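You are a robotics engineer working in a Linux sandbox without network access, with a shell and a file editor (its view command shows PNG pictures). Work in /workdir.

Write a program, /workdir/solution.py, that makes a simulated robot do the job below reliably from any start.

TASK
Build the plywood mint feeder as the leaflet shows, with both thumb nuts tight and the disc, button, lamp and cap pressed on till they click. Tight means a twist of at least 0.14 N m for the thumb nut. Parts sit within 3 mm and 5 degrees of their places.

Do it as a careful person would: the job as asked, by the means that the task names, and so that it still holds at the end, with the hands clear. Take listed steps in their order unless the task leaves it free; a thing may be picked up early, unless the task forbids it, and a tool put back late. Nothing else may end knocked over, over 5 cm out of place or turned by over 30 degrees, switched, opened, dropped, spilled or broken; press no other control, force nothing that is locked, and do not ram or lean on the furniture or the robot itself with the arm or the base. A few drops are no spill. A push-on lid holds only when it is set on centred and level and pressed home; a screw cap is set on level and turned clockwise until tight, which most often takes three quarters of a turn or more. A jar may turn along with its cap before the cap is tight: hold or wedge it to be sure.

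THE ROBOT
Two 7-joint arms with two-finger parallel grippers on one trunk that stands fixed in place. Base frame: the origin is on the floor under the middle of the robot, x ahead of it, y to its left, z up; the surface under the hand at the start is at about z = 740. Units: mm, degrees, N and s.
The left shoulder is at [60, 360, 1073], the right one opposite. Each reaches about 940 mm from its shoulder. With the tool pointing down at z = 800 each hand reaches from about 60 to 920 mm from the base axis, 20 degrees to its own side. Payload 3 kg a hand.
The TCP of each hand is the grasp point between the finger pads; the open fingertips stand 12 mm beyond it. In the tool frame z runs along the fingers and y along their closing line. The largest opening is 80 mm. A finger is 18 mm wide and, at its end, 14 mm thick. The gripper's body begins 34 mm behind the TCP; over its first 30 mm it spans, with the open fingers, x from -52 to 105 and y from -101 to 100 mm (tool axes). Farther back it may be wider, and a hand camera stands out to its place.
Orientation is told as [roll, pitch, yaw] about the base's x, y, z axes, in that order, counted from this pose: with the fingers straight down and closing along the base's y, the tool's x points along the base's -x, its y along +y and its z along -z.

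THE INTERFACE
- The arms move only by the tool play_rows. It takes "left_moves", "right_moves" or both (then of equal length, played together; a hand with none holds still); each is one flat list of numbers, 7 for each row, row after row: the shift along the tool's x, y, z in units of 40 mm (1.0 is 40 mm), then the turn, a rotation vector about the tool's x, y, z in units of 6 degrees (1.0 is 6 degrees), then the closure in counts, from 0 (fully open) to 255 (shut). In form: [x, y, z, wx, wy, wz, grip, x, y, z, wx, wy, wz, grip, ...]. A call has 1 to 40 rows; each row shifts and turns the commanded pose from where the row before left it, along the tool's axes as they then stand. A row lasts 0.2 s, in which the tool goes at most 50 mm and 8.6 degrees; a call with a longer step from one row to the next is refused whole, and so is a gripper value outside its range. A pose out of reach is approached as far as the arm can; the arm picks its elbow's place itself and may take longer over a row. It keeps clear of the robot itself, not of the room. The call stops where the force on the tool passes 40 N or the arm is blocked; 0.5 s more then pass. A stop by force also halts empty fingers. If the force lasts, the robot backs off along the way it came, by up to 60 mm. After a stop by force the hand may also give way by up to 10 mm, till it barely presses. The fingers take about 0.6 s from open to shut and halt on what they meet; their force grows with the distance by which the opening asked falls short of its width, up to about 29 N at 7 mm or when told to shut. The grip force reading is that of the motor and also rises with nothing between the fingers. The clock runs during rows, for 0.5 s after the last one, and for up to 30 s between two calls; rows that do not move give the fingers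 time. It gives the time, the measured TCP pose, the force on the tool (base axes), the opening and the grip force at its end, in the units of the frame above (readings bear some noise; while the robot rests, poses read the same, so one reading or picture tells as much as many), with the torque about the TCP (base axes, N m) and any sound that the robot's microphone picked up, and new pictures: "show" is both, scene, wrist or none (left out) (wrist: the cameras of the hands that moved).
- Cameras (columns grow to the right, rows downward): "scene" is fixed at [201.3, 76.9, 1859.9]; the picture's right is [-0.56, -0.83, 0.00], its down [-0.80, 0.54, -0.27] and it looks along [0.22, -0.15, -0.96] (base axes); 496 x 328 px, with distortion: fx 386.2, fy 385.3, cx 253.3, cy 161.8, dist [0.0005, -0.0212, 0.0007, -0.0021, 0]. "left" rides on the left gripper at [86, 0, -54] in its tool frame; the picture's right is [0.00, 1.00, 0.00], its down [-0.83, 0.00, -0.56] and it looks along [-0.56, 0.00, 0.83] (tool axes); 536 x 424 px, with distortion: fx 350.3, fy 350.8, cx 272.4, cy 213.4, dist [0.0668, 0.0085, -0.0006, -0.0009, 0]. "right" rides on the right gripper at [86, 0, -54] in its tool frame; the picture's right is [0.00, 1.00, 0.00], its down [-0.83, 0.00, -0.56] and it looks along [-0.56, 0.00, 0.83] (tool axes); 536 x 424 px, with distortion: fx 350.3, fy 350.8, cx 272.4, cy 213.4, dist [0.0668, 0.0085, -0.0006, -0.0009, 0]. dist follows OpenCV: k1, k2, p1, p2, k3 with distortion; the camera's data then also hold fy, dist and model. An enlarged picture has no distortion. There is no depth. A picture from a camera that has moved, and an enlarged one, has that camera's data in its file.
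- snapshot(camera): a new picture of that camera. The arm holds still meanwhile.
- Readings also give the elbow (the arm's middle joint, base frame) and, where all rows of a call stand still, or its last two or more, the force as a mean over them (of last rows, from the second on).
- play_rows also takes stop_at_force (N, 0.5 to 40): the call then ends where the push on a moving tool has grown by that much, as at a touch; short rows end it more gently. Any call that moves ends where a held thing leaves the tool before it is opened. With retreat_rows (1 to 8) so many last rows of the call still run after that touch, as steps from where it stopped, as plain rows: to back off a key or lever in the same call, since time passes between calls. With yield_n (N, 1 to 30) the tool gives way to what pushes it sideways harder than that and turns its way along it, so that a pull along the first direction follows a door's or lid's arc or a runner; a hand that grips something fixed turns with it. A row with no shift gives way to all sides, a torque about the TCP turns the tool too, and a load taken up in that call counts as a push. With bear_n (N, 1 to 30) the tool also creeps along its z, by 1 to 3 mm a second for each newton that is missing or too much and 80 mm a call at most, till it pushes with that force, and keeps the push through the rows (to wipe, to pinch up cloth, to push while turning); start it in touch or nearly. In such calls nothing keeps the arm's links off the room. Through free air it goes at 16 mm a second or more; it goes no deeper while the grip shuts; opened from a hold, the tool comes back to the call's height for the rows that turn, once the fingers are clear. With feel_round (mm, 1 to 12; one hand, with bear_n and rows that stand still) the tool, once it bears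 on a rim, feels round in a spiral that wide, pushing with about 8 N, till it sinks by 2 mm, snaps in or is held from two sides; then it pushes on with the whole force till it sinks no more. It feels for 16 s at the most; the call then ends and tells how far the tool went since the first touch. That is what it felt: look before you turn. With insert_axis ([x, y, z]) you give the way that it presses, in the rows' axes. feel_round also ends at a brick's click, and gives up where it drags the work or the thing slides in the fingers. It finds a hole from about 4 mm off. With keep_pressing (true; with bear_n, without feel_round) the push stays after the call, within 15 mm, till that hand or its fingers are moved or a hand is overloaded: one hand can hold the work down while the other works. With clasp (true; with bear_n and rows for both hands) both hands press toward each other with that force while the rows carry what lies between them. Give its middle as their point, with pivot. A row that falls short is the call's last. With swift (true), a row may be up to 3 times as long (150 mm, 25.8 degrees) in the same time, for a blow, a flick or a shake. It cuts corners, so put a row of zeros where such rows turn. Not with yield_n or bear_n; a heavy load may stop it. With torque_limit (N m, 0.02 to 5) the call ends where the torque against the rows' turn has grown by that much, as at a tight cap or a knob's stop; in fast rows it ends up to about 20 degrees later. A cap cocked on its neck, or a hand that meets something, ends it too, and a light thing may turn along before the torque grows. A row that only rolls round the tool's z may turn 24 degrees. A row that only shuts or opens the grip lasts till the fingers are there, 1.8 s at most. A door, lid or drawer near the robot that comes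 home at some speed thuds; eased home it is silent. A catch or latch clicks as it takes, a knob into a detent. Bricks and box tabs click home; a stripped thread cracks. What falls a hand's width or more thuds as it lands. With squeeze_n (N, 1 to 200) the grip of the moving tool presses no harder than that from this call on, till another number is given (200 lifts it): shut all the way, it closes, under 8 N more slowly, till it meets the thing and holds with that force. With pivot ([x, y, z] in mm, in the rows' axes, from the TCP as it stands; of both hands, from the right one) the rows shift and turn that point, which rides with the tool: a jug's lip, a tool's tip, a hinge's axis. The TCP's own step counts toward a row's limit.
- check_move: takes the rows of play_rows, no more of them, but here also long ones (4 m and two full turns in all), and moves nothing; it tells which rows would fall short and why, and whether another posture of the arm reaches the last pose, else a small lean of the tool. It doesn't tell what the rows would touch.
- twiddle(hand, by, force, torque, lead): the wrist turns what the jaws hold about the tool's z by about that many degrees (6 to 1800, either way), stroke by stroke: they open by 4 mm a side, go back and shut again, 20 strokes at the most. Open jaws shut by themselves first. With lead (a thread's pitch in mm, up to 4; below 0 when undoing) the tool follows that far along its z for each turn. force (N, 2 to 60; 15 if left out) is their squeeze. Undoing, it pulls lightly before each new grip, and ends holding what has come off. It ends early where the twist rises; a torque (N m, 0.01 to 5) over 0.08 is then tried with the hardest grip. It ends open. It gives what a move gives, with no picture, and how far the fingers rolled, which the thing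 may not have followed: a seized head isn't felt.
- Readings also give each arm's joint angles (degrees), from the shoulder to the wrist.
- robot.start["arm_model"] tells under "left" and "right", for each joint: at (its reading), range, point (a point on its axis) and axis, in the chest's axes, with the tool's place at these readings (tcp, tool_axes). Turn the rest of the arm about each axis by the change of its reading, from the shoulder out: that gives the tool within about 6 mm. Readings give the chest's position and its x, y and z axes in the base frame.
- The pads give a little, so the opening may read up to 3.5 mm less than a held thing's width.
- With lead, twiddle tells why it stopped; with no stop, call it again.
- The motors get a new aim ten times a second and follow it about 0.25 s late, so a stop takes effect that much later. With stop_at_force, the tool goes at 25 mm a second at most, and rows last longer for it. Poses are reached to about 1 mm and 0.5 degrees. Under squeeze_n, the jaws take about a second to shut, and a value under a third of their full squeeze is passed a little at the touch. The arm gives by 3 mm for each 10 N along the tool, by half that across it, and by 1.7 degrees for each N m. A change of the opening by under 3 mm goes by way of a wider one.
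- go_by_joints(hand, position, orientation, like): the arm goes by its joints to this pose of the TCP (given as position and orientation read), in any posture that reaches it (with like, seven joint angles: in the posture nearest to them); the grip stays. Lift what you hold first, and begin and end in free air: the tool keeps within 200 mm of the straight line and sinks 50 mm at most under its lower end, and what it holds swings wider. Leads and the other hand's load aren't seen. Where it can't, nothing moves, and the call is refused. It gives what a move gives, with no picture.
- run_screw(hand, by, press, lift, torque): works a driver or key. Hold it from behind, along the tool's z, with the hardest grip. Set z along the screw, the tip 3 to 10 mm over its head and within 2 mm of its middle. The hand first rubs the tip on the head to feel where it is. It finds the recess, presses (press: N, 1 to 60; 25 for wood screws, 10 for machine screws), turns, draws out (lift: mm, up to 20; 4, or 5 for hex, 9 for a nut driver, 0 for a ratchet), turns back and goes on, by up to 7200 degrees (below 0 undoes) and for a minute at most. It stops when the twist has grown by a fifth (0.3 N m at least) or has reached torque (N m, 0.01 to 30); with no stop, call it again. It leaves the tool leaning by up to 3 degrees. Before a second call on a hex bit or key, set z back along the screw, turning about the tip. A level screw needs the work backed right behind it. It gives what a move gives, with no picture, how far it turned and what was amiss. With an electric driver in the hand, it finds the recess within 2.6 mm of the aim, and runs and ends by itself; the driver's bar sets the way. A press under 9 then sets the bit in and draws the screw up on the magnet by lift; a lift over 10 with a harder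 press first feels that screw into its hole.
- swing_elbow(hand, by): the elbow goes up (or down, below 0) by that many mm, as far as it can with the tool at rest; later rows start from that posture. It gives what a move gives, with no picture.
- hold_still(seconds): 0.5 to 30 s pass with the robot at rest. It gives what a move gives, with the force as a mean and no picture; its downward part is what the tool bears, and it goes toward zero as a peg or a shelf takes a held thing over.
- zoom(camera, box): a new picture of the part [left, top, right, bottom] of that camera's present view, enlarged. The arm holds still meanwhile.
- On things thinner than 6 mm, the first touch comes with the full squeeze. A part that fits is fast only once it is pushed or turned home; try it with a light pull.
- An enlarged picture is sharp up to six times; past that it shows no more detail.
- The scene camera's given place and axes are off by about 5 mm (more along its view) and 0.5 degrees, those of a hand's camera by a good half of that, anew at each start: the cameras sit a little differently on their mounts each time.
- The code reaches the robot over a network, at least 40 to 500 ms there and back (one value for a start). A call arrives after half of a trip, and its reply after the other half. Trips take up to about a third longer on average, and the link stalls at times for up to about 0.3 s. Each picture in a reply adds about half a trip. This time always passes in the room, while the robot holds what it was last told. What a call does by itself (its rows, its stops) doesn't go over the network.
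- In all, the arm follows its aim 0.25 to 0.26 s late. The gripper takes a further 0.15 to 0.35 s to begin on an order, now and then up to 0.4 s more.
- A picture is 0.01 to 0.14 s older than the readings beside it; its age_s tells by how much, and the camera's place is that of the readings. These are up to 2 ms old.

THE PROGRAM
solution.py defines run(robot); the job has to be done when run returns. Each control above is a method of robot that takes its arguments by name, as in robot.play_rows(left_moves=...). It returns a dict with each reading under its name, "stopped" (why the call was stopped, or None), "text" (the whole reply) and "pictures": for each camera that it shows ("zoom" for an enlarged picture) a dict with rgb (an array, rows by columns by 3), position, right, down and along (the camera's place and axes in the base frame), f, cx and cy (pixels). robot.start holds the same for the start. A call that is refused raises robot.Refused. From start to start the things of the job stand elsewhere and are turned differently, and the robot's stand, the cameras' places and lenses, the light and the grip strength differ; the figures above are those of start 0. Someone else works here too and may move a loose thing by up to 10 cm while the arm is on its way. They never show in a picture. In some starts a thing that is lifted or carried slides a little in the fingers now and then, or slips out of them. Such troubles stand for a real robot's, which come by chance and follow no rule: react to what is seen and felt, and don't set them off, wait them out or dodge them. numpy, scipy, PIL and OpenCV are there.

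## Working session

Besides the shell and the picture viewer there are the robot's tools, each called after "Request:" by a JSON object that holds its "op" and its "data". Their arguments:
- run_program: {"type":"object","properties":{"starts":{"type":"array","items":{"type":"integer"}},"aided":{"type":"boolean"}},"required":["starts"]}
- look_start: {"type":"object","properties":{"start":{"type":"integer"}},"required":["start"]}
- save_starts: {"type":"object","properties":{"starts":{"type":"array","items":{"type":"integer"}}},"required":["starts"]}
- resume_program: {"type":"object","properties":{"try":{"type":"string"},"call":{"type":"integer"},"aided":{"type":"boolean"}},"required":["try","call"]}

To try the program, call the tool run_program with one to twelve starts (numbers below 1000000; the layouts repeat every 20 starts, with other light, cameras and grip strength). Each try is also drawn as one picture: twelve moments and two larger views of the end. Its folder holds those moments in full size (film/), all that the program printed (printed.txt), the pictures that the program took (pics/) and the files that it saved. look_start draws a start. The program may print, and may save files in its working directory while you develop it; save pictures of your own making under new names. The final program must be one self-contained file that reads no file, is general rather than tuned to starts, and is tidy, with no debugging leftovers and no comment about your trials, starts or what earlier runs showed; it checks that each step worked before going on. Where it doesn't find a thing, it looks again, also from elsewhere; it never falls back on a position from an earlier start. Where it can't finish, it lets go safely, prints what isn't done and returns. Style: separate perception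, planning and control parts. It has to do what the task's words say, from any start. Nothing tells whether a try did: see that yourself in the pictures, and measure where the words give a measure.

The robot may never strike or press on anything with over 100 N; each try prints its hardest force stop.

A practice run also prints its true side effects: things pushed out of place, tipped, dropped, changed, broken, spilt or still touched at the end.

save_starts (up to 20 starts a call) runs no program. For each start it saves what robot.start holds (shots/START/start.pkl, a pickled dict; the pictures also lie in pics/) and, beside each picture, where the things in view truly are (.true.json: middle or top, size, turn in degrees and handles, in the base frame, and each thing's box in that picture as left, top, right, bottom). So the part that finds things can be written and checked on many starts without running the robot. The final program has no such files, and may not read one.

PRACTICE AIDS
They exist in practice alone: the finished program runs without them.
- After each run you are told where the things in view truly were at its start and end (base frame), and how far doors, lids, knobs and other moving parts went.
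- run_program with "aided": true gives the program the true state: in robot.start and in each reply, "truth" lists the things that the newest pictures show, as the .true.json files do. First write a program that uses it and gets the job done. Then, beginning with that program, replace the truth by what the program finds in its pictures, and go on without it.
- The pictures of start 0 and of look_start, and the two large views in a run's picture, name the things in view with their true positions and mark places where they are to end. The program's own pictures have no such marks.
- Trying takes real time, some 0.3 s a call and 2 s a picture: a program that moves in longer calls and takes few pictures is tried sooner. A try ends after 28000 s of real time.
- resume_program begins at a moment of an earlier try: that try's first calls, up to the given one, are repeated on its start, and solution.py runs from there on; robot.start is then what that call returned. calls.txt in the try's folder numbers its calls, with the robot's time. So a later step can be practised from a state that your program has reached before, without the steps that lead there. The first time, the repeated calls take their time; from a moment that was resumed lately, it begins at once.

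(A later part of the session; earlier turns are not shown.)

View /workdir/v/a.png

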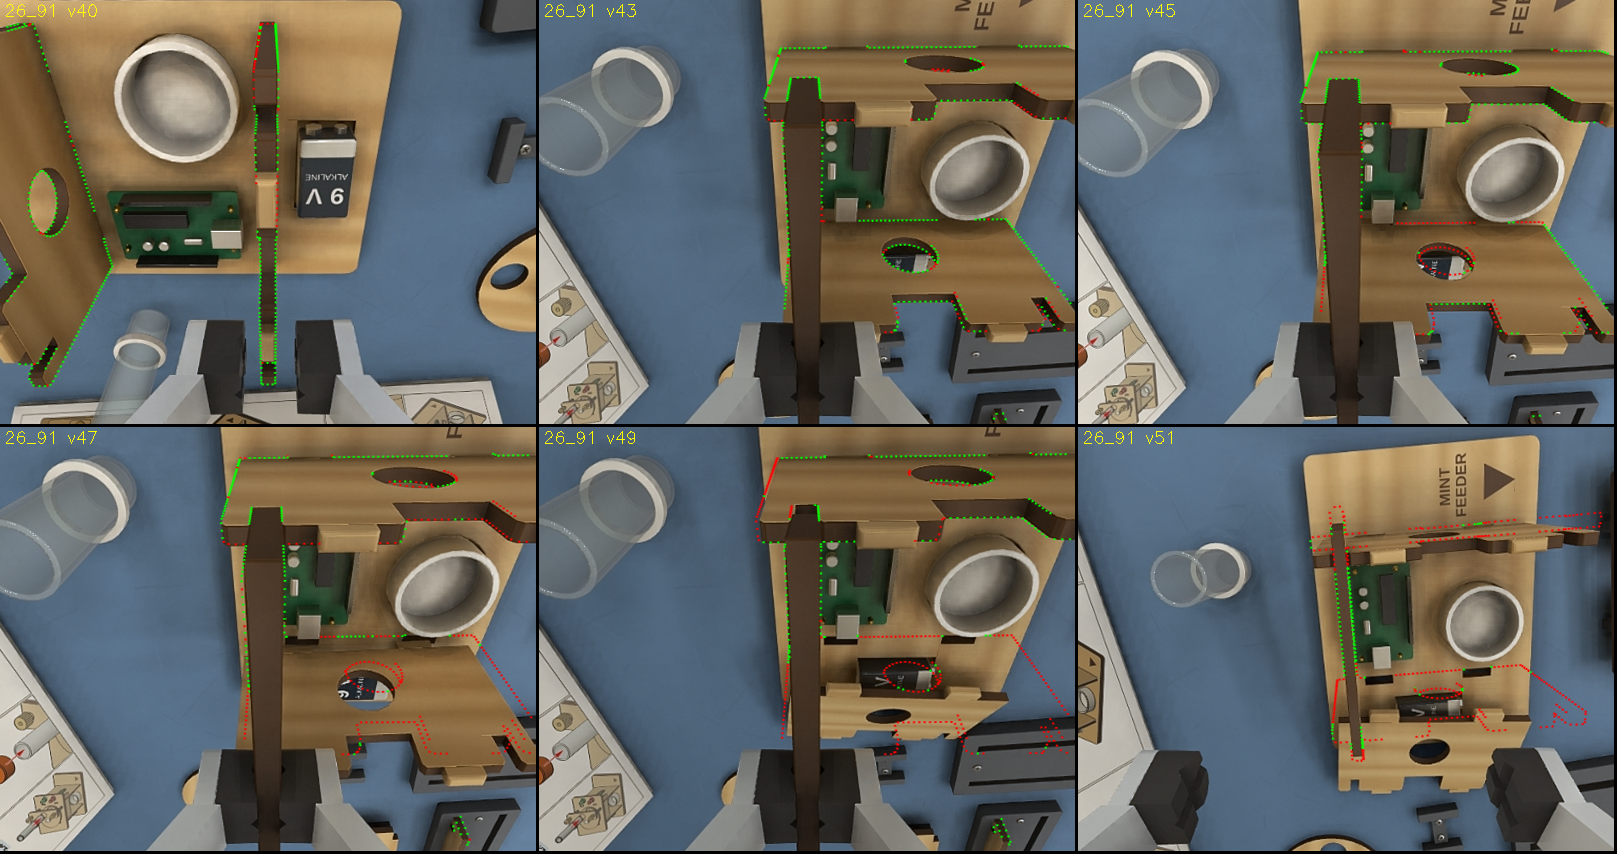

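```bash
cd /workdir; ls; wc -l src/*.py; cat src/h_task.py
```

```text
__pycache__
bak
cal.pkl
colours.pkl
core.py
core0.py
dbg.py
dev.py
drops.py
e1.py
e2.py
e3.py
e4.py
e5.py
ed.py
exp0.py
ins.py
lg.py
lib0.py
lq.py
meas.py
mk.py
mont.py
ms.py
o1.txt
o2.txt
p1.txt
p2.txt
pics
rg.py
runs
sh.py
shots
sl.py
solution.py
src
start0
stress.py
sv.py
t1.py
t10.py
t11.py
t12.py
t13.py
t14.py
t15.py
t16.py
t17.py
t18.py
t19.py
t2.py
t20.py
t21.py
t22.py
t23.py
t24.py
t25.py
t26.py
t27.py
t28.py
t29.py
t3.py
t30.py
t31.py
t32.py
t33.py
t34.py
t35.py
t36.py
t37.py
t38.py
t39.py
t4.py
t40.py
t41.py
t42.py
t43.py
t44.py
t45.py
t46.py
t47.py
t5.py
t6.py
t7.py
t8.py
t9.py
v
vw.py
   191 src/a_geometry.py
   263 src/b_models.py
   254 src/c_perception.py
   387 src/d_search.py
   222 src/e_scene.py
   550 src/f_planning.py
   299 src/g_control.py
   370 src/h_task.py
  2536 total


# ======================================================================================
# The job
# ======================================================================================

TABLE_ABOUT = 740.0
# Stations round a point: the share of the wrist's turn, the camera's distance and the hand's lean.
CALIBRATING = (0.1, 300, 20), (0.4, 220, 5), (0.65, 300, 10), (0.9, 220, 20)
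LOCATING = (0.15, 230, 10), (0.5, 230, 20), (0.85, 230, 10)


class Failure(Exception):
    """The job cannot be taken any further."""


class Builder:
    """Takes the steps of the leaflet, and takes up afresh any that goes wrong."""

    def __init__(self, robot):
        readings = dict(robot.start)
        self.hands = {side: Hand(robot, side, readings) for side in SIGN}
        self.scene = None
        self.spoilt = []
        self.flaws = []
        self.within_reach = set()
        self.puzzled = False

    # Getting about

    @property
    def table(self):
        return self.scene.table.height if self.scene else TABLE_ABOUT

    def roof(self):
        if not self.scene:
            return Roof([], self.table)
        things = self.scene.without(*(hand.load.part for hand in self.hands.values() if hand.load))
        loose = [part for part in self.scene.loose() if part in things and not (part.kind in RACKED and part.upright)]
        return Roof(things, self.table, None if self.scene.missing() else loose)

    def park(self, *hands):
        for hand in hands:
            if SIGN[hand.side] * hand.tool[1, 3] < 600 or hand.tool[2, 3] < self.table + 250:
                hand.fly(parking(hand.side, self.table), self.roof())

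    def give_way_to(self, hand):
        self.park(*(other for other in self.hands.values() if other is not hand))

    def fly(self, hand, goal, gap=80.0):
        self.give_way_to(hand)
        hand.fly(goal, self.roof(), gap)

    # Looking

    def sweep(self, close=False):
        hands = list(self.hands.values())
        return [view for goals in sweep_poses(self.table, close) for view in look_together(hands, goals, self.roof())]

    def best_viewpoint(self, point, distance, hands):
        def effort(choice):
            hand, tool = choice
            return norm(untwist(inv(hand.tool) @ tool) * [1, 1, 1, 5, 5, 5]) + 600 * posture(tool, hand.side)[2]

        roof = self.roof()
        choices = [(hand, tool) for hand in hands
                   for tool in viewpoints(point, distance, hand.side, hand.camera.mount, roof)]
        return min(choices, key=effort, default=(None, None))

    def closer(self, point, distance=230, hand=None):
        """A view of a point from above, in a list that is empty if no hand can give one."""
        hand, tool = self.best_viewpoint(point, distance, [hand] if hand else self.hands.values())
        if not hand:
            return []
        self.fly(hand, tool)
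        return [hand.look()]

    def views_round(self, point, hand, stations):
        """Views of a point, each from a share of the wrist's turn, from a distance and with a lean."""
        views = []
        for share, distance, lean in stations:
            tools = viewpoints(point, distance, hand.side, hand.camera.mount, self.roof(), lean)
            if tools:
                share = 1 - share if hand.side == "left" else share
                self.fly(hand, tools[int(share * len(tools))])
                views.append(hand.look())
        return views

    def get_bearings(self):
        """Surveys the table, calibrates the cameras on the base and the deck, and finds all the parts."""
        views = self.sweep()
        for hand in self.hands.values():
            balance(hand.camera, [view for view in views if view.camera is hand.camera])
        self.scene = Scene(Table(views, self.table))
        self.scene.sketch(views)
        base = self.scene.fitted("base")
        if not base:
            raise Failure("the base is not to be seen")
        close = [view for hand in self.hands.values() for view in self.views_round(base.middle, hand, CALIBRATING)]
        calibrate([(thing, view) for thing in (base, *self.scene.of("deck")) for view in views + close
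                   if view.inside(view.project(thing.middle), 40)], self.scene.things)
        leaflets = self.scene.of("leaflet")
        self.scene = Scene(Table(views, base.T[2, 3]))
        for leaflet in leaflets:
            fit(leaflet, views, [], (4, 4, 0, 0, 0, 1.5))
            self.scene.things.append(leaflet)
        self.scene.take_stock(views + close[1::4], self.closer)
        if self.scene.missing():
            self.park(*self.hands.values())
            self.scene.take_stock(views + self.sweep(close=True), self.closer)
        if not self.scene.fitted("base"):
            raise Failure("the base is not to be seen")

    def survey(self, kind):
        """Looks over the whole table again, from nearer by if a part of this kind stays missing."""
        for close in (False, True):
            if kind in self.scene.missing():
                self.find_feeder()
                self.park(*self.hands.values())
                self.scene.take_stock(self.sweep(close), self.closer)

    def find_feeder(self, hand=None):
        for distance in (330, 430):
            if self.scene.seek_feeder(self.closer(self.scene.reference.middle, distance, hand)):
                return
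        raise Failure("the feeder is not to be seen")

    def seek(self, part, near):
        """Looks for a part that has fallen or been moved: near a point, over its seat and all over the table."""
        scene = self.scene
        self.within_reach.discard(part)
        wide = self.closer(near, 400)
        places = scene.glimpse(part, wide, near) + [Thing(part.kind, T).middle for T in scene.over_seat(part)[:1]]
        if any(self.look_round(part, place) for place in places):
            return
        others = scene.of(part.kind)
        scene.things.remove(part)
        self.survey(part.kind)
        for found in set(scene.of(part.kind)) - set(others):
            self.look_round(found, found.middle)
        if part.kind in scene.missing():
            wide += self.closer(scene.reference.middle, 330)
            if any(self.look_round(part, place, LENIENT) for place in scene.oddities(part, wide, near)):
                scene.things.append(part)

    def look_round(self, part, point, leniency=0.0):
        """Finds how a part lies near a point, from three sides; tells whether it is there."""
        hand, _ = self.best_viewpoint(point, 230, self.hands.values())
        views = self.views_round(point, hand, LOCATING) if hand else []
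        for view in views[:1]:
            self.scene.sight_feeder(view, 0.7)
        return len(views) > 1 and self.scene.locate(part, views, point, leniency)

    # Handling

    def can_follow(self, way, handing_over=False):
        hand = self.hands[way.side]
        if way.before and not self.can_follow(way.before, True):
            return False
        self.park(*(self.hands.values() if way.before or handing_over else ()))
        self.give_way_to(hand)
        return hand.can_follow(rehearsal(hand.aim, way, self.roof(), handing_over))

    def feasible(self, ways):
        """The best of some transfers that the arms can follow; those like earlier mishaps come last."""
        for _ in range(8 if ways else 0):
            way = min(ways[:400], key=lambda way: way.cost + 4 * sum(map(way.resembles, self.spoilt)))
            if self.can_follow(way):
                return way
            self.spoilt += [way, way.before] if way.before else [way]
        return None

    def take(self, way):
        hand, part = self.hands[way.side], way.part
        if way.before:
            return self.hand_over(self.take(way.before), hand, way)
        self.spoilt.append(way)
        self.fly(hand, shifted(way.taken, HOVER * UP), way.gap)
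        self.spoilt.pop()
        if not self.scene.sight(part, hand.look(), 110):
            self.seek(part, part.middle)
            raise Setback(f"the {part.kind} is not where it was")
        off = untwist(inv(way.taken) @ part.T @ way.grip.T)
        if norm(off[:3]) > 4 or norm(off[3:]) > 6:
            raise Setback(f"the {part.kind} does not lie as it was first seen")
        self.spoilt.append(way)
        self.puzzled = False
        try:
            hand.grasp(part, way.grip)
        except Obstruction:
            self.scene.mark_bumps(hand.tool, hand.width)
            raise
        return hand

    def hand_over(self, giver, taker, way):
        self.spoilt.append(way)
        self.hover(giver, giver.load.origin, 0)
        self.fly(giver, way.before.goal @ inv(giver.load.T))
        taker.fly(way.taken @ pose(z=-APART), self.roof(), way.gap)
        taker.take_over(giver, way.grip)
        return taker

    def hover(self, hand, goal, entry, doubtful=False):
        """Holds the load above a goal and measures how it sits in the hand."""
        load = hand.load
        self.fly(hand, shifted(goal @ inv(load.T), max(55, entry + 20) * UP))
        view = hand.look(apply(hand.tool, load.cloud))
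        if self.scene.sight_held(load.part, view, doubtful) < PLAUSIBLE:
            raise Setback(f"the {load.part.kind} does not show in the hand as it should")
        load.T = inv(view.tool) @ load.part.T

    def set_down(self, hand, goal):
        part = hand.load.part
        self.hover(hand, goal, 0)
        hand.insert(goal, 12, (6,))
        hand.release()
        part.T = goal

    def relocate(self, way):
        self.set_down(self.take(way), way.goal)
        way.part.T = pose(*way.goal[:2, 3], self.table, yaw_of(way.goal))
        self.spoilt.remove(way)

    def seat(self, hand, step, turn):
        """Puts the load in its place on the feeder."""
        scene = self.scene
        for attempt in range(4):
            self.hover(hand, scene.goal(step, turn), step.entry, attempt > 0)
            if not scene.sight_feeder(hand.look(), SURE):
                self.find_feeder(hand)
                self.hover(hand, scene.goal(step, turn), step.entry)
                scene.sight_feeder(hand.look(), PLAUSIBLE)
            goal = shifted(scene.goal(step, turn), THREAD * UP * (step.end == "screw"))
            if hand.insert(goal, step.entry - THREAD * (step.end == "screw"), step.pushes, step.end == "click"):
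                return
            hand.rise(step.entry + 5, stop_at_force=12)
        raise Setback(f"the {step.kind} does not go home")

    def assemble(self, way, step):
        scene, part = self.scene, way.part
        turn = yaw_of(inv(scene.goal(step)) @ way.goal)
        hand = self.take(way)
        self.seat(hand, step, turn)
        part.T = scene.goal(step, turn)
        scene.seats[part] = step.seat @ pose(yaw=turn)
        if step.end == "screw" and not hand.screw(part.T):
            self.flaws.append("a thumb nut has not come tight")
        hand.release()
        if not self.in_place(part, hand.look()) and not any(self.in_place(part, view)
                                                            for view in self.closer(part.middle, 200, hand)):
            if step.end == "rest":
                del scene.seats[part]
                self.seek(part, part.middle)
                raise Setback(f"the {part.kind} does not show in its place")
            print(f"The {part.kind} went home by sound and touch, but does not show clearly in its place.")
        self.spoilt.clear()
        scene.forget_bumps()

    def in_place(self, part, view):
        self.scene.sight_feeder(view, SURE)
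        return self.scene.sight_fitted(part, view)

    def let_go(self, hand):
        """Frees a hand: a loose part goes back to where it came from, or else down onto what is below."""
        load = hand.load
        if hand.holding and load.part not in self.scene.seats:
            try:
                return self.set_down(hand, load.origin)
            except Setback:
                with contextlib.suppress(Setback):
                    if hand.holding:
                        hand.rise(self.table - hand.tool[2, 3], stop_at_force=4)
        fallen = load and not (hand.holding and load.part in self.scene.seats)
        if load or hand.closure:
            hand.load = load if hand.holding else None
            hand.release()
        if fallen:
            self.scene.seats.pop(load.part, None)
            back = load.origin[:3, 3] - hand.tool[:3, 3]
            near = hand.tool[:3, 3] + unit(back) * min(norm(back) / 2, 110)
            self.seek(load.part, np.r_[near[:2], self.table + 20])

    # Choosing what to do

    def look_ahead(self, step):
        """Moves any part that the growing feeder would put out of the hand's reach."""
        for later in {later.kind: later for later in STEPS[STEPS.index(step) + 1:]}.values():
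            for part in set(self.scene.loose(later.kind)) - self.within_reach:
                room = room_later(self.scene, part, later)
                ways = relocations(self.scene, part, later, self.scene.things) if room < AMPLE else []
                way = self.feasible([way for way in ways if way.room > room + 0.5])
                if way:
                    self.relocate(way)
                if room >= AMPLE:
                    self.within_reach.add(part)

    def make_way(self, parts, step):
        """Stands a part up, or moves what is in its way, or moves it to where another grip is possible.

        If none of these can be done, it takes one more look at the part before it gives up.
        """
        scene = self.scene
        for part in parts:
            standing_up = not part.upright and relocations(scene, part, step, scene.things)
            others = [] if standing_up else blockers(scene, part, step)
            for moved in (*others, part):
                due = step if moved is part else next(later for later in STEPS if later.kind == moved.kind)
                way = self.feasible(relocations(scene, moved, due, scene.things))
                if way:
                    return self.relocate(way)
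        if self.puzzled:
            raise Failure(f"no grip brings the {step.kind} to its place")
        for part in parts:
            self.seek(part, part.middle)
        self.puzzled = True

    def attempt(self, step):
        """Takes one step, or one move towards it; tells whether the step is done."""
        scene = self.scene
        self.look_ahead(step)
        if not scene.loose(step.kind):
            self.survey(step.kind)
        parts = scene.loose(step.kind)
        if not parts:
            raise Failure(f"the {step.kind} is not to be found")
        ways = [way for part in parts for way in seatings(scene, part, step, scene.things)]
        way = self.feasible(sorted(ways, key=lambda way: way.cost))
        if way:
            self.assemble(way, step)
        elif scene.of("bump"):
            scene.forget_bumps()
        else:
            self.make_way(parts, step)
        return way is not None

    def carry_out(self, step):
        troubled = False
        for _ in range(12):
            try:
                for hand in self.hands.values() if troubled else ():
                    self.let_go(hand)
                troubled = False
                if self.attempt(step):
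                    return
            except Setback as setback:
                print(f"Taking up the {step.kind} again: {setback}.")
                troubled = True
        raise Failure(f"the {step.kind} could not be fitted")

    def withdraw(self):
        for hand in self.hands.values():
            try:
                self.let_go(hand)
                self.park(hand)
            except (Setback, Failure) as trouble:
                print(f"While withdrawing: {trouble}.")


def run(robot):
    builder = Builder(robot)
    left = list(STEPS)
    try:
        builder.get_bearings()
        while left:
            builder.carry_out(left[0])
            left.pop(0)
        print(f"The feeder is put together, but {' and '.join(builder.flaws)}." if builder.flaws else "The feeder is built.")
    except (Failure, Setback, robot.Refused) as trouble:
        print(f"Stopped: {trouble}.  Not done: {', '.join(step.kind for step in left)}.")
    builder.withdraw()
```

```bash
cd /workdir; cat src/g_control.py
```

```text
# ======================================================================================
# Control
# ======================================================================================

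ROW = np.array([40.0, 40.0, 40.0, 6.0, 6.0, 6.0])
# The twists tried on a thumb nut, from the highest that the fingers can give down to one that is still tight.
TWISTS = (0.22, 0.185, 0.16)


class Setback(Exception):
    """Something has not gone as planned, and the step has to be taken up afresh."""


class Obstruction(Setback):
    """The fingers have met something on their way to a part."""


class Load:
    """A part in the hand: its pose in the tool's frame, where it came from, and its width between the pads."""

    def __init__(self, part, T, width):
        self.part, self.T, self.origin, self.width = part, T, part.T, width

    @property
    def cloud(self):
        return apply(self.T, self.part.shape)


class Hand:
    """One arm with its gripper and its camera."""

    def __init__(self, robot, side, readings):
        self.robot, self.side, self.readings = robot, side, readings
        self.camera = Camera(readings, side)
        self.roll_range = readings["arm_model"][side]["range"][6]
        self.closure, self.gap = 0, 80.0
        self.bias = np.zeros(3)
        self.load = None
        self.sounds = ""
        self.aim, self.doubt = self.tool, 1.0

    def reading(self, name):
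        return np.array(self.readings[f"{self.side}_{name}"])

    @property
    def tool(self):
        return shifted(tool_pose(self.readings, self.side), self.bias)

    @property
    def width(self):
        return float(self.reading("width"))

    @property
    def holding(self):
        return self.load is not None and self.width > max(self.load.width - 4, 1.5)

    @property
    def roll_left(self):
        """How far the wrist can still turn clockwise."""
        angle = self.reading("joint angles")[6]
        return self.roll_range[1] - angle if self.side == "right" else angle - self.roll_range[0]

    def rows(self, path):
        steps = [untwist(inv(a) @ b) for a, b in zip([self.aim] + path, path)]
        return [[*map(float, v / ROW), self.closure] for v in steps]

    def moves(self, rows):
        return {self.side + "_moves": [number for row in rows for number in row]}

    def follow(self, rows, stopped):
        """Keeps track of the commanded pose, round which the measured one scatters by the motors' steps."""
        for row in rows:
            self.aim = self.aim @ twist(row[:6] * ROW)
            self.doubt += 0.02 + norm(row[:3]) / 50
        off = untwist(inv(self.aim) @ self.tool)
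        gain = 1.0 if stopped or norm(off[:3]) > 2.5 or norm(off[3:]) > 1 else self.doubt / (self.doubt + 1)
        self.aim, self.doubt = self.aim @ twist(gain * off), gain

    def send(self, rows, **options):
        """Plays rows; tells whether they ended at a touch that the options asked for."""
        for first in range(0, len(rows), 40):
            try:
                reply = self.robot.play_rows(**self.moves(rows[first:first + 40]), **options)
            except self.robot.Refused as refusal:
                raise Setback(str(refusal)) from refusal
            self.readings.update(reply)
            self.sounds += reply.get("heard", "")
            stopped = reply["stopped"]
            self.follow(rows[first:first + 40], stopped)
            if self.load and not self.holding:
                raise Setback(f"the {self.load.part.kind} has left the {self.side} hand")
            touched = stopped and ("asked" in stopped or "force" in stopped and "stop_at_force" in options)
            if stopped and not touched and "feel_round" not in options:
                raise Setback(stopped)
            if stopped:
                return True
        return False

    def can_follow(self, path):
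        return "every row is in reach" in self.robot.check_move(**self.moves(self.rows(path)))["text"]

    def move(self, *goals, step=25.0, **options):
        goals = [self.aim, *goals]
        return self.send(self.rows([T for a, b in zip(goals, goals[1:]) for T in line(a, b, self.side, step)]), **options)

    def rise(self, height, **options):
        return self.move(shifted(self.aim, height * UP), **options)

    def settle(self, goal, within):
        """Goes to a pose by touch, then takes out what the motors have left of the way; tells whether it touched."""
        touched = self.move(goal, stop_at_force=4)
        for _ in range(2):
            if not touched and norm(apply(inv(goal), self.tool[:3, 3])[:2]) > within:
                touched = self.move(self.aim @ inv(self.tool) @ goal, stop_at_force=4)
        return touched

    def arrived(self, goal):
        off = untwist(inv(goal) @ self.tool)
        return norm(off[:3]) < 4 and norm(off[3:]) < 2

    def fly(self, goal, roof, gap=80.0):
        """Goes to a pose by a way above everything, and by touch where it comes down close to things."""
        self.gap = self.gap if self.load else gap
        self.set_opening(0 if self.load else gap)
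        load = [self.load.cloud] if self.load else []
        for _ in range(2):
            path = [self.aim, *roof.flight(self.aim, goal, self.side, load)]
            while len(path) > 1 and roof.skims(path[-1], load):
                path.pop()
            self.send(self.rows(path[1:]))
            if self.arrived(path[-1]) and roof.skims(goal, load) and self.move(goal, stop_at_force=7):
                self.rise(25)
                raise Setback(f"the {self.side} hand has touched something on its way down")
            if self.arrived(goal):
                return
        raise Setback(f"the {self.side} arm does not reach its goal")

    def wait(self, rows=1, **options):
        return self.send([[0.0] * 6 + [self.closure]] * rows, **options)

    def set_opening(self, width):
        """The fingers go to this width in the next rows."""
        self.closure = int(np.clip(round(255 * (1 - width / 80)), 0, 255))

    def view(self, picture):
        view = View(picture, self.camera, self.width)
        change = 0.3 * (view.tool[:3, 3] - self.tool[:3, 3])
        self.bias, self.aim = self.bias + change, shifted(self.aim, change)
        if self.load:
            self.load.part.T = view.tool @ self.load.T
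        return view

    def look(self, points=None):
        """A picture, enlarged to the part of the view that holds these points."""
        lens = self.camera.lens
        size = np.array(lens["rgb"].shape[1::-1], float)
        if points is not None:
            local = apply(inv(self.tool @ self.camera.mount @ twist(self.camera.error)), points)
            pixels = np.clip(local[:, :2] / np.maximum(local[:, 2:], 1) * lens["f"] + [lens["cx"], lens["cy"]], 0, size)
            half = size / 2 * max(((np.ptp(pixels, axis=0) + 40) / size).max(), 1 / 4)
            if half[0] < 0.45 * size[0]:
                centre = np.clip((pixels.min(0) + pixels.max(0)) / 2, half, size - 1 - half)
                corners = [float(v) for v in (*(centre - half), *(centre + half))]
                return self.view(self.robot.zoom(camera=self.side, box=corners)["pictures"]["zoom"])
        return self.view(self.robot.snapshot(camera=self.side)["pictures"][self.side])

    def close_on(self, part, grip, goal, touched):
        """Shuts the fingers on a part if they have come near enough to the pose of the grip."""
        off = apply(inv(goal), self.tool[:3, 3]) * [1, 0, 1]
        if norm(off) > max(2.0 if touched else 3.0, 10 - grip.depth):
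            raise (Obstruction if touched else Setback)(f"the fingers do not get to the {part.kind}")
        if touched:
            self.move(self.aim @ pose(z=-0.7))
            off = apply(inv(goal), self.tool[:3, 3]) * [1, 0, 1]
        self.closure = 255
        self.wait()
        if not max(grip.width - 4.5, 1.5) < self.width < grip.width + 3:
            raise Setback(f"the fingers do not close on the {part.kind} as they should")
        self.load = Load(part, shifted(inv(grip.T), -off), self.width)

    def grasp(self, part, grip):
        """Comes down on a part from above, grips it and lifts it clear."""
        goal = part.T @ grip.T
        height = np.clip(part.cloud[:, 2].max() + 17 - goal[2, 3], 0, HOVER - 20)
        touched = self.settle(shifted(goal, height * UP), 1.0)
        for _ in range(2):
            if not touched and abs(goal[2, 3] - self.tool[2, 3]) > (1 if grip.depth < 10 else 0.6):
                touched = self.rise(goal[2, 3] - self.tool[2, 3], step=2, stop_at_force=5)
        self.close_on(part, grip, goal, touched)
        if self.rise(30, stop_at_force=12):
            raise Setback(f"the {part.kind} is caught")

    def take_over(self, giver, grip):
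        """Comes along its fingers at the part in the other hand, and takes it from there."""
        part, origin = giver.load.part, giver.load.origin
        goal = giver.tool @ giver.load.T @ grip.T
        try:
            self.close_on(part, grip, goal, self.settle(goal @ pose(z=-30), 0.7) or self.settle(goal, 1.0))
        except Setback:
            self.back_off(self.gap)
            raise
        self.load.origin = origin
        giver.back_off(giver.width + 8)

    def open(self, width):
        self.load = None
        self.set_opening(width)
        self.wait()

    def back_off(self, width):
        """Lets go and draws back along the fingers."""
        self.open(width)
        self.move(self.aim @ pose(z=-APART), step=20)

    def release(self):
        """Lets go and rises clear."""
        self.open(self.width + 8 if self.load else self.gap)
        self.rise(HOVER, step=15)

    def insert(self, seat, entry, pushes, click=False):
        """Lowers the held part onto a seat, by touch, and tells whether it has gone home."""
        goal = seat @ inv(self.load.T)
        self.sounds = ""

        def gap():
            return self.tool[2, 3] - goal[2, 3]

        def home():
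            return "snap" in self.sounds if click else gap() < 1.2

        def push(force):
            if not home():
                self.rise(-max(gap(), 0) - 1.5 - 0.35 * force, step=2 if gap() > 4 else 1, stop_at_force=force)

        def askew():
            points = apply(self.load.T, [(0, 0, 0)]) if self.load.part.kind in ROUND else self.load.cloud
            return norm((apply(self.tool, points) - apply(goal, points))[:, :2], axis=1).max()

        mouth = shifted(goal, (entry + 2.5) * UP)
        for _ in range(3):
            if not self.settle(mouth, 0.5):
                self.rise(-gap() - 3, step=2, stop_at_force=4)
            if not (entry - 1.2 < gap() < entry + 3 and askew() > 0.5):
                break
        for force in pushes:
            push(force)
            if force == 8 == pushes[0] and not home() and np.clip(0.45 * entry, 2.5, 4.5) < gap() < entry + 3:
                self.wait(2, bear_n=8, feel_round=2.5)
                push(4)
        return home() if click else gap() < np.clip(0.45 * entry, 2.2, 4.5)

    def screw(self, seat):
        """Spins the held nut down its stud, stroke by stroke, and tightens it; tells whether it is tight."""
        def rolls(angle, count):
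            return [[0, 0, 0, 0, 0, angle / 6, self.closure]] * int(np.clip(count, 0, 40))

        def regrip(stroke):
            self.set_opening(self.load.width + 8.5)
            rows = rolls(0, 1) + self.rows([pose(*axis, heading(self.aim, self.side)[0]) @ DOWN])
            rows += rolls(-24, (stroke - self.roll_left) // 24)
            self.closure = 255
            self.send(rows + rolls(0, 1) + [[0, 0, 0.02, 0, 0, 0, 255]])

        axis = np.r_[apply(self.tool, self.load.T[:3, 3])[:2], seat[2, 3] + 18.5]
        self.send(rolls(-24, (170 - self.roll_left) // 24))
        for limit in TWISTS:
            for _ in range(13):
                if self.send(rolls(24, (self.roll_left - 20) // 24), torque_limit=0.08):
                    break
                regrip(300)
            else:
                return False
            regrip(150)
            self.rise(-1.5, stop_at_force=5)
            if self.send(rolls(1.5, 30), torque_limit=limit) and self.send(rolls(1, 15), torque_limit=max(0.8 * limit, 0.15)):
                return "crack" not in self.sounds
            regrip(300)
        return False


def look_together(hands, goals, roof):
    """Brings both hands to their goals at once and returns what their cameras see there."""
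    rows = []
    for hand in hands:
        hand.closure = 0
        goal = shifted(goals[hand.side], max(0, roof.lift(goals[hand.side])) * UP)
        rows.append(hand.rows(roof.flight(hand.aim, goal, hand.side)))
    count = max(map(len, rows)) + 1
    for first in range(0, count, 40):
        moves = {}
        for hand, own in zip(hands, rows):
            moves.update(hand.moves((own + [[0] * 7] * count)[first:min(first + 40, count)]))
        reply = hands[0].robot.play_rows(**moves, show="wrist")
        hands[0].readings.update(reply)
    for hand in hands:
        hand.follow([], True)
    return [hand.view(reply["pictures"][hand.side]) for hand in hands]
```

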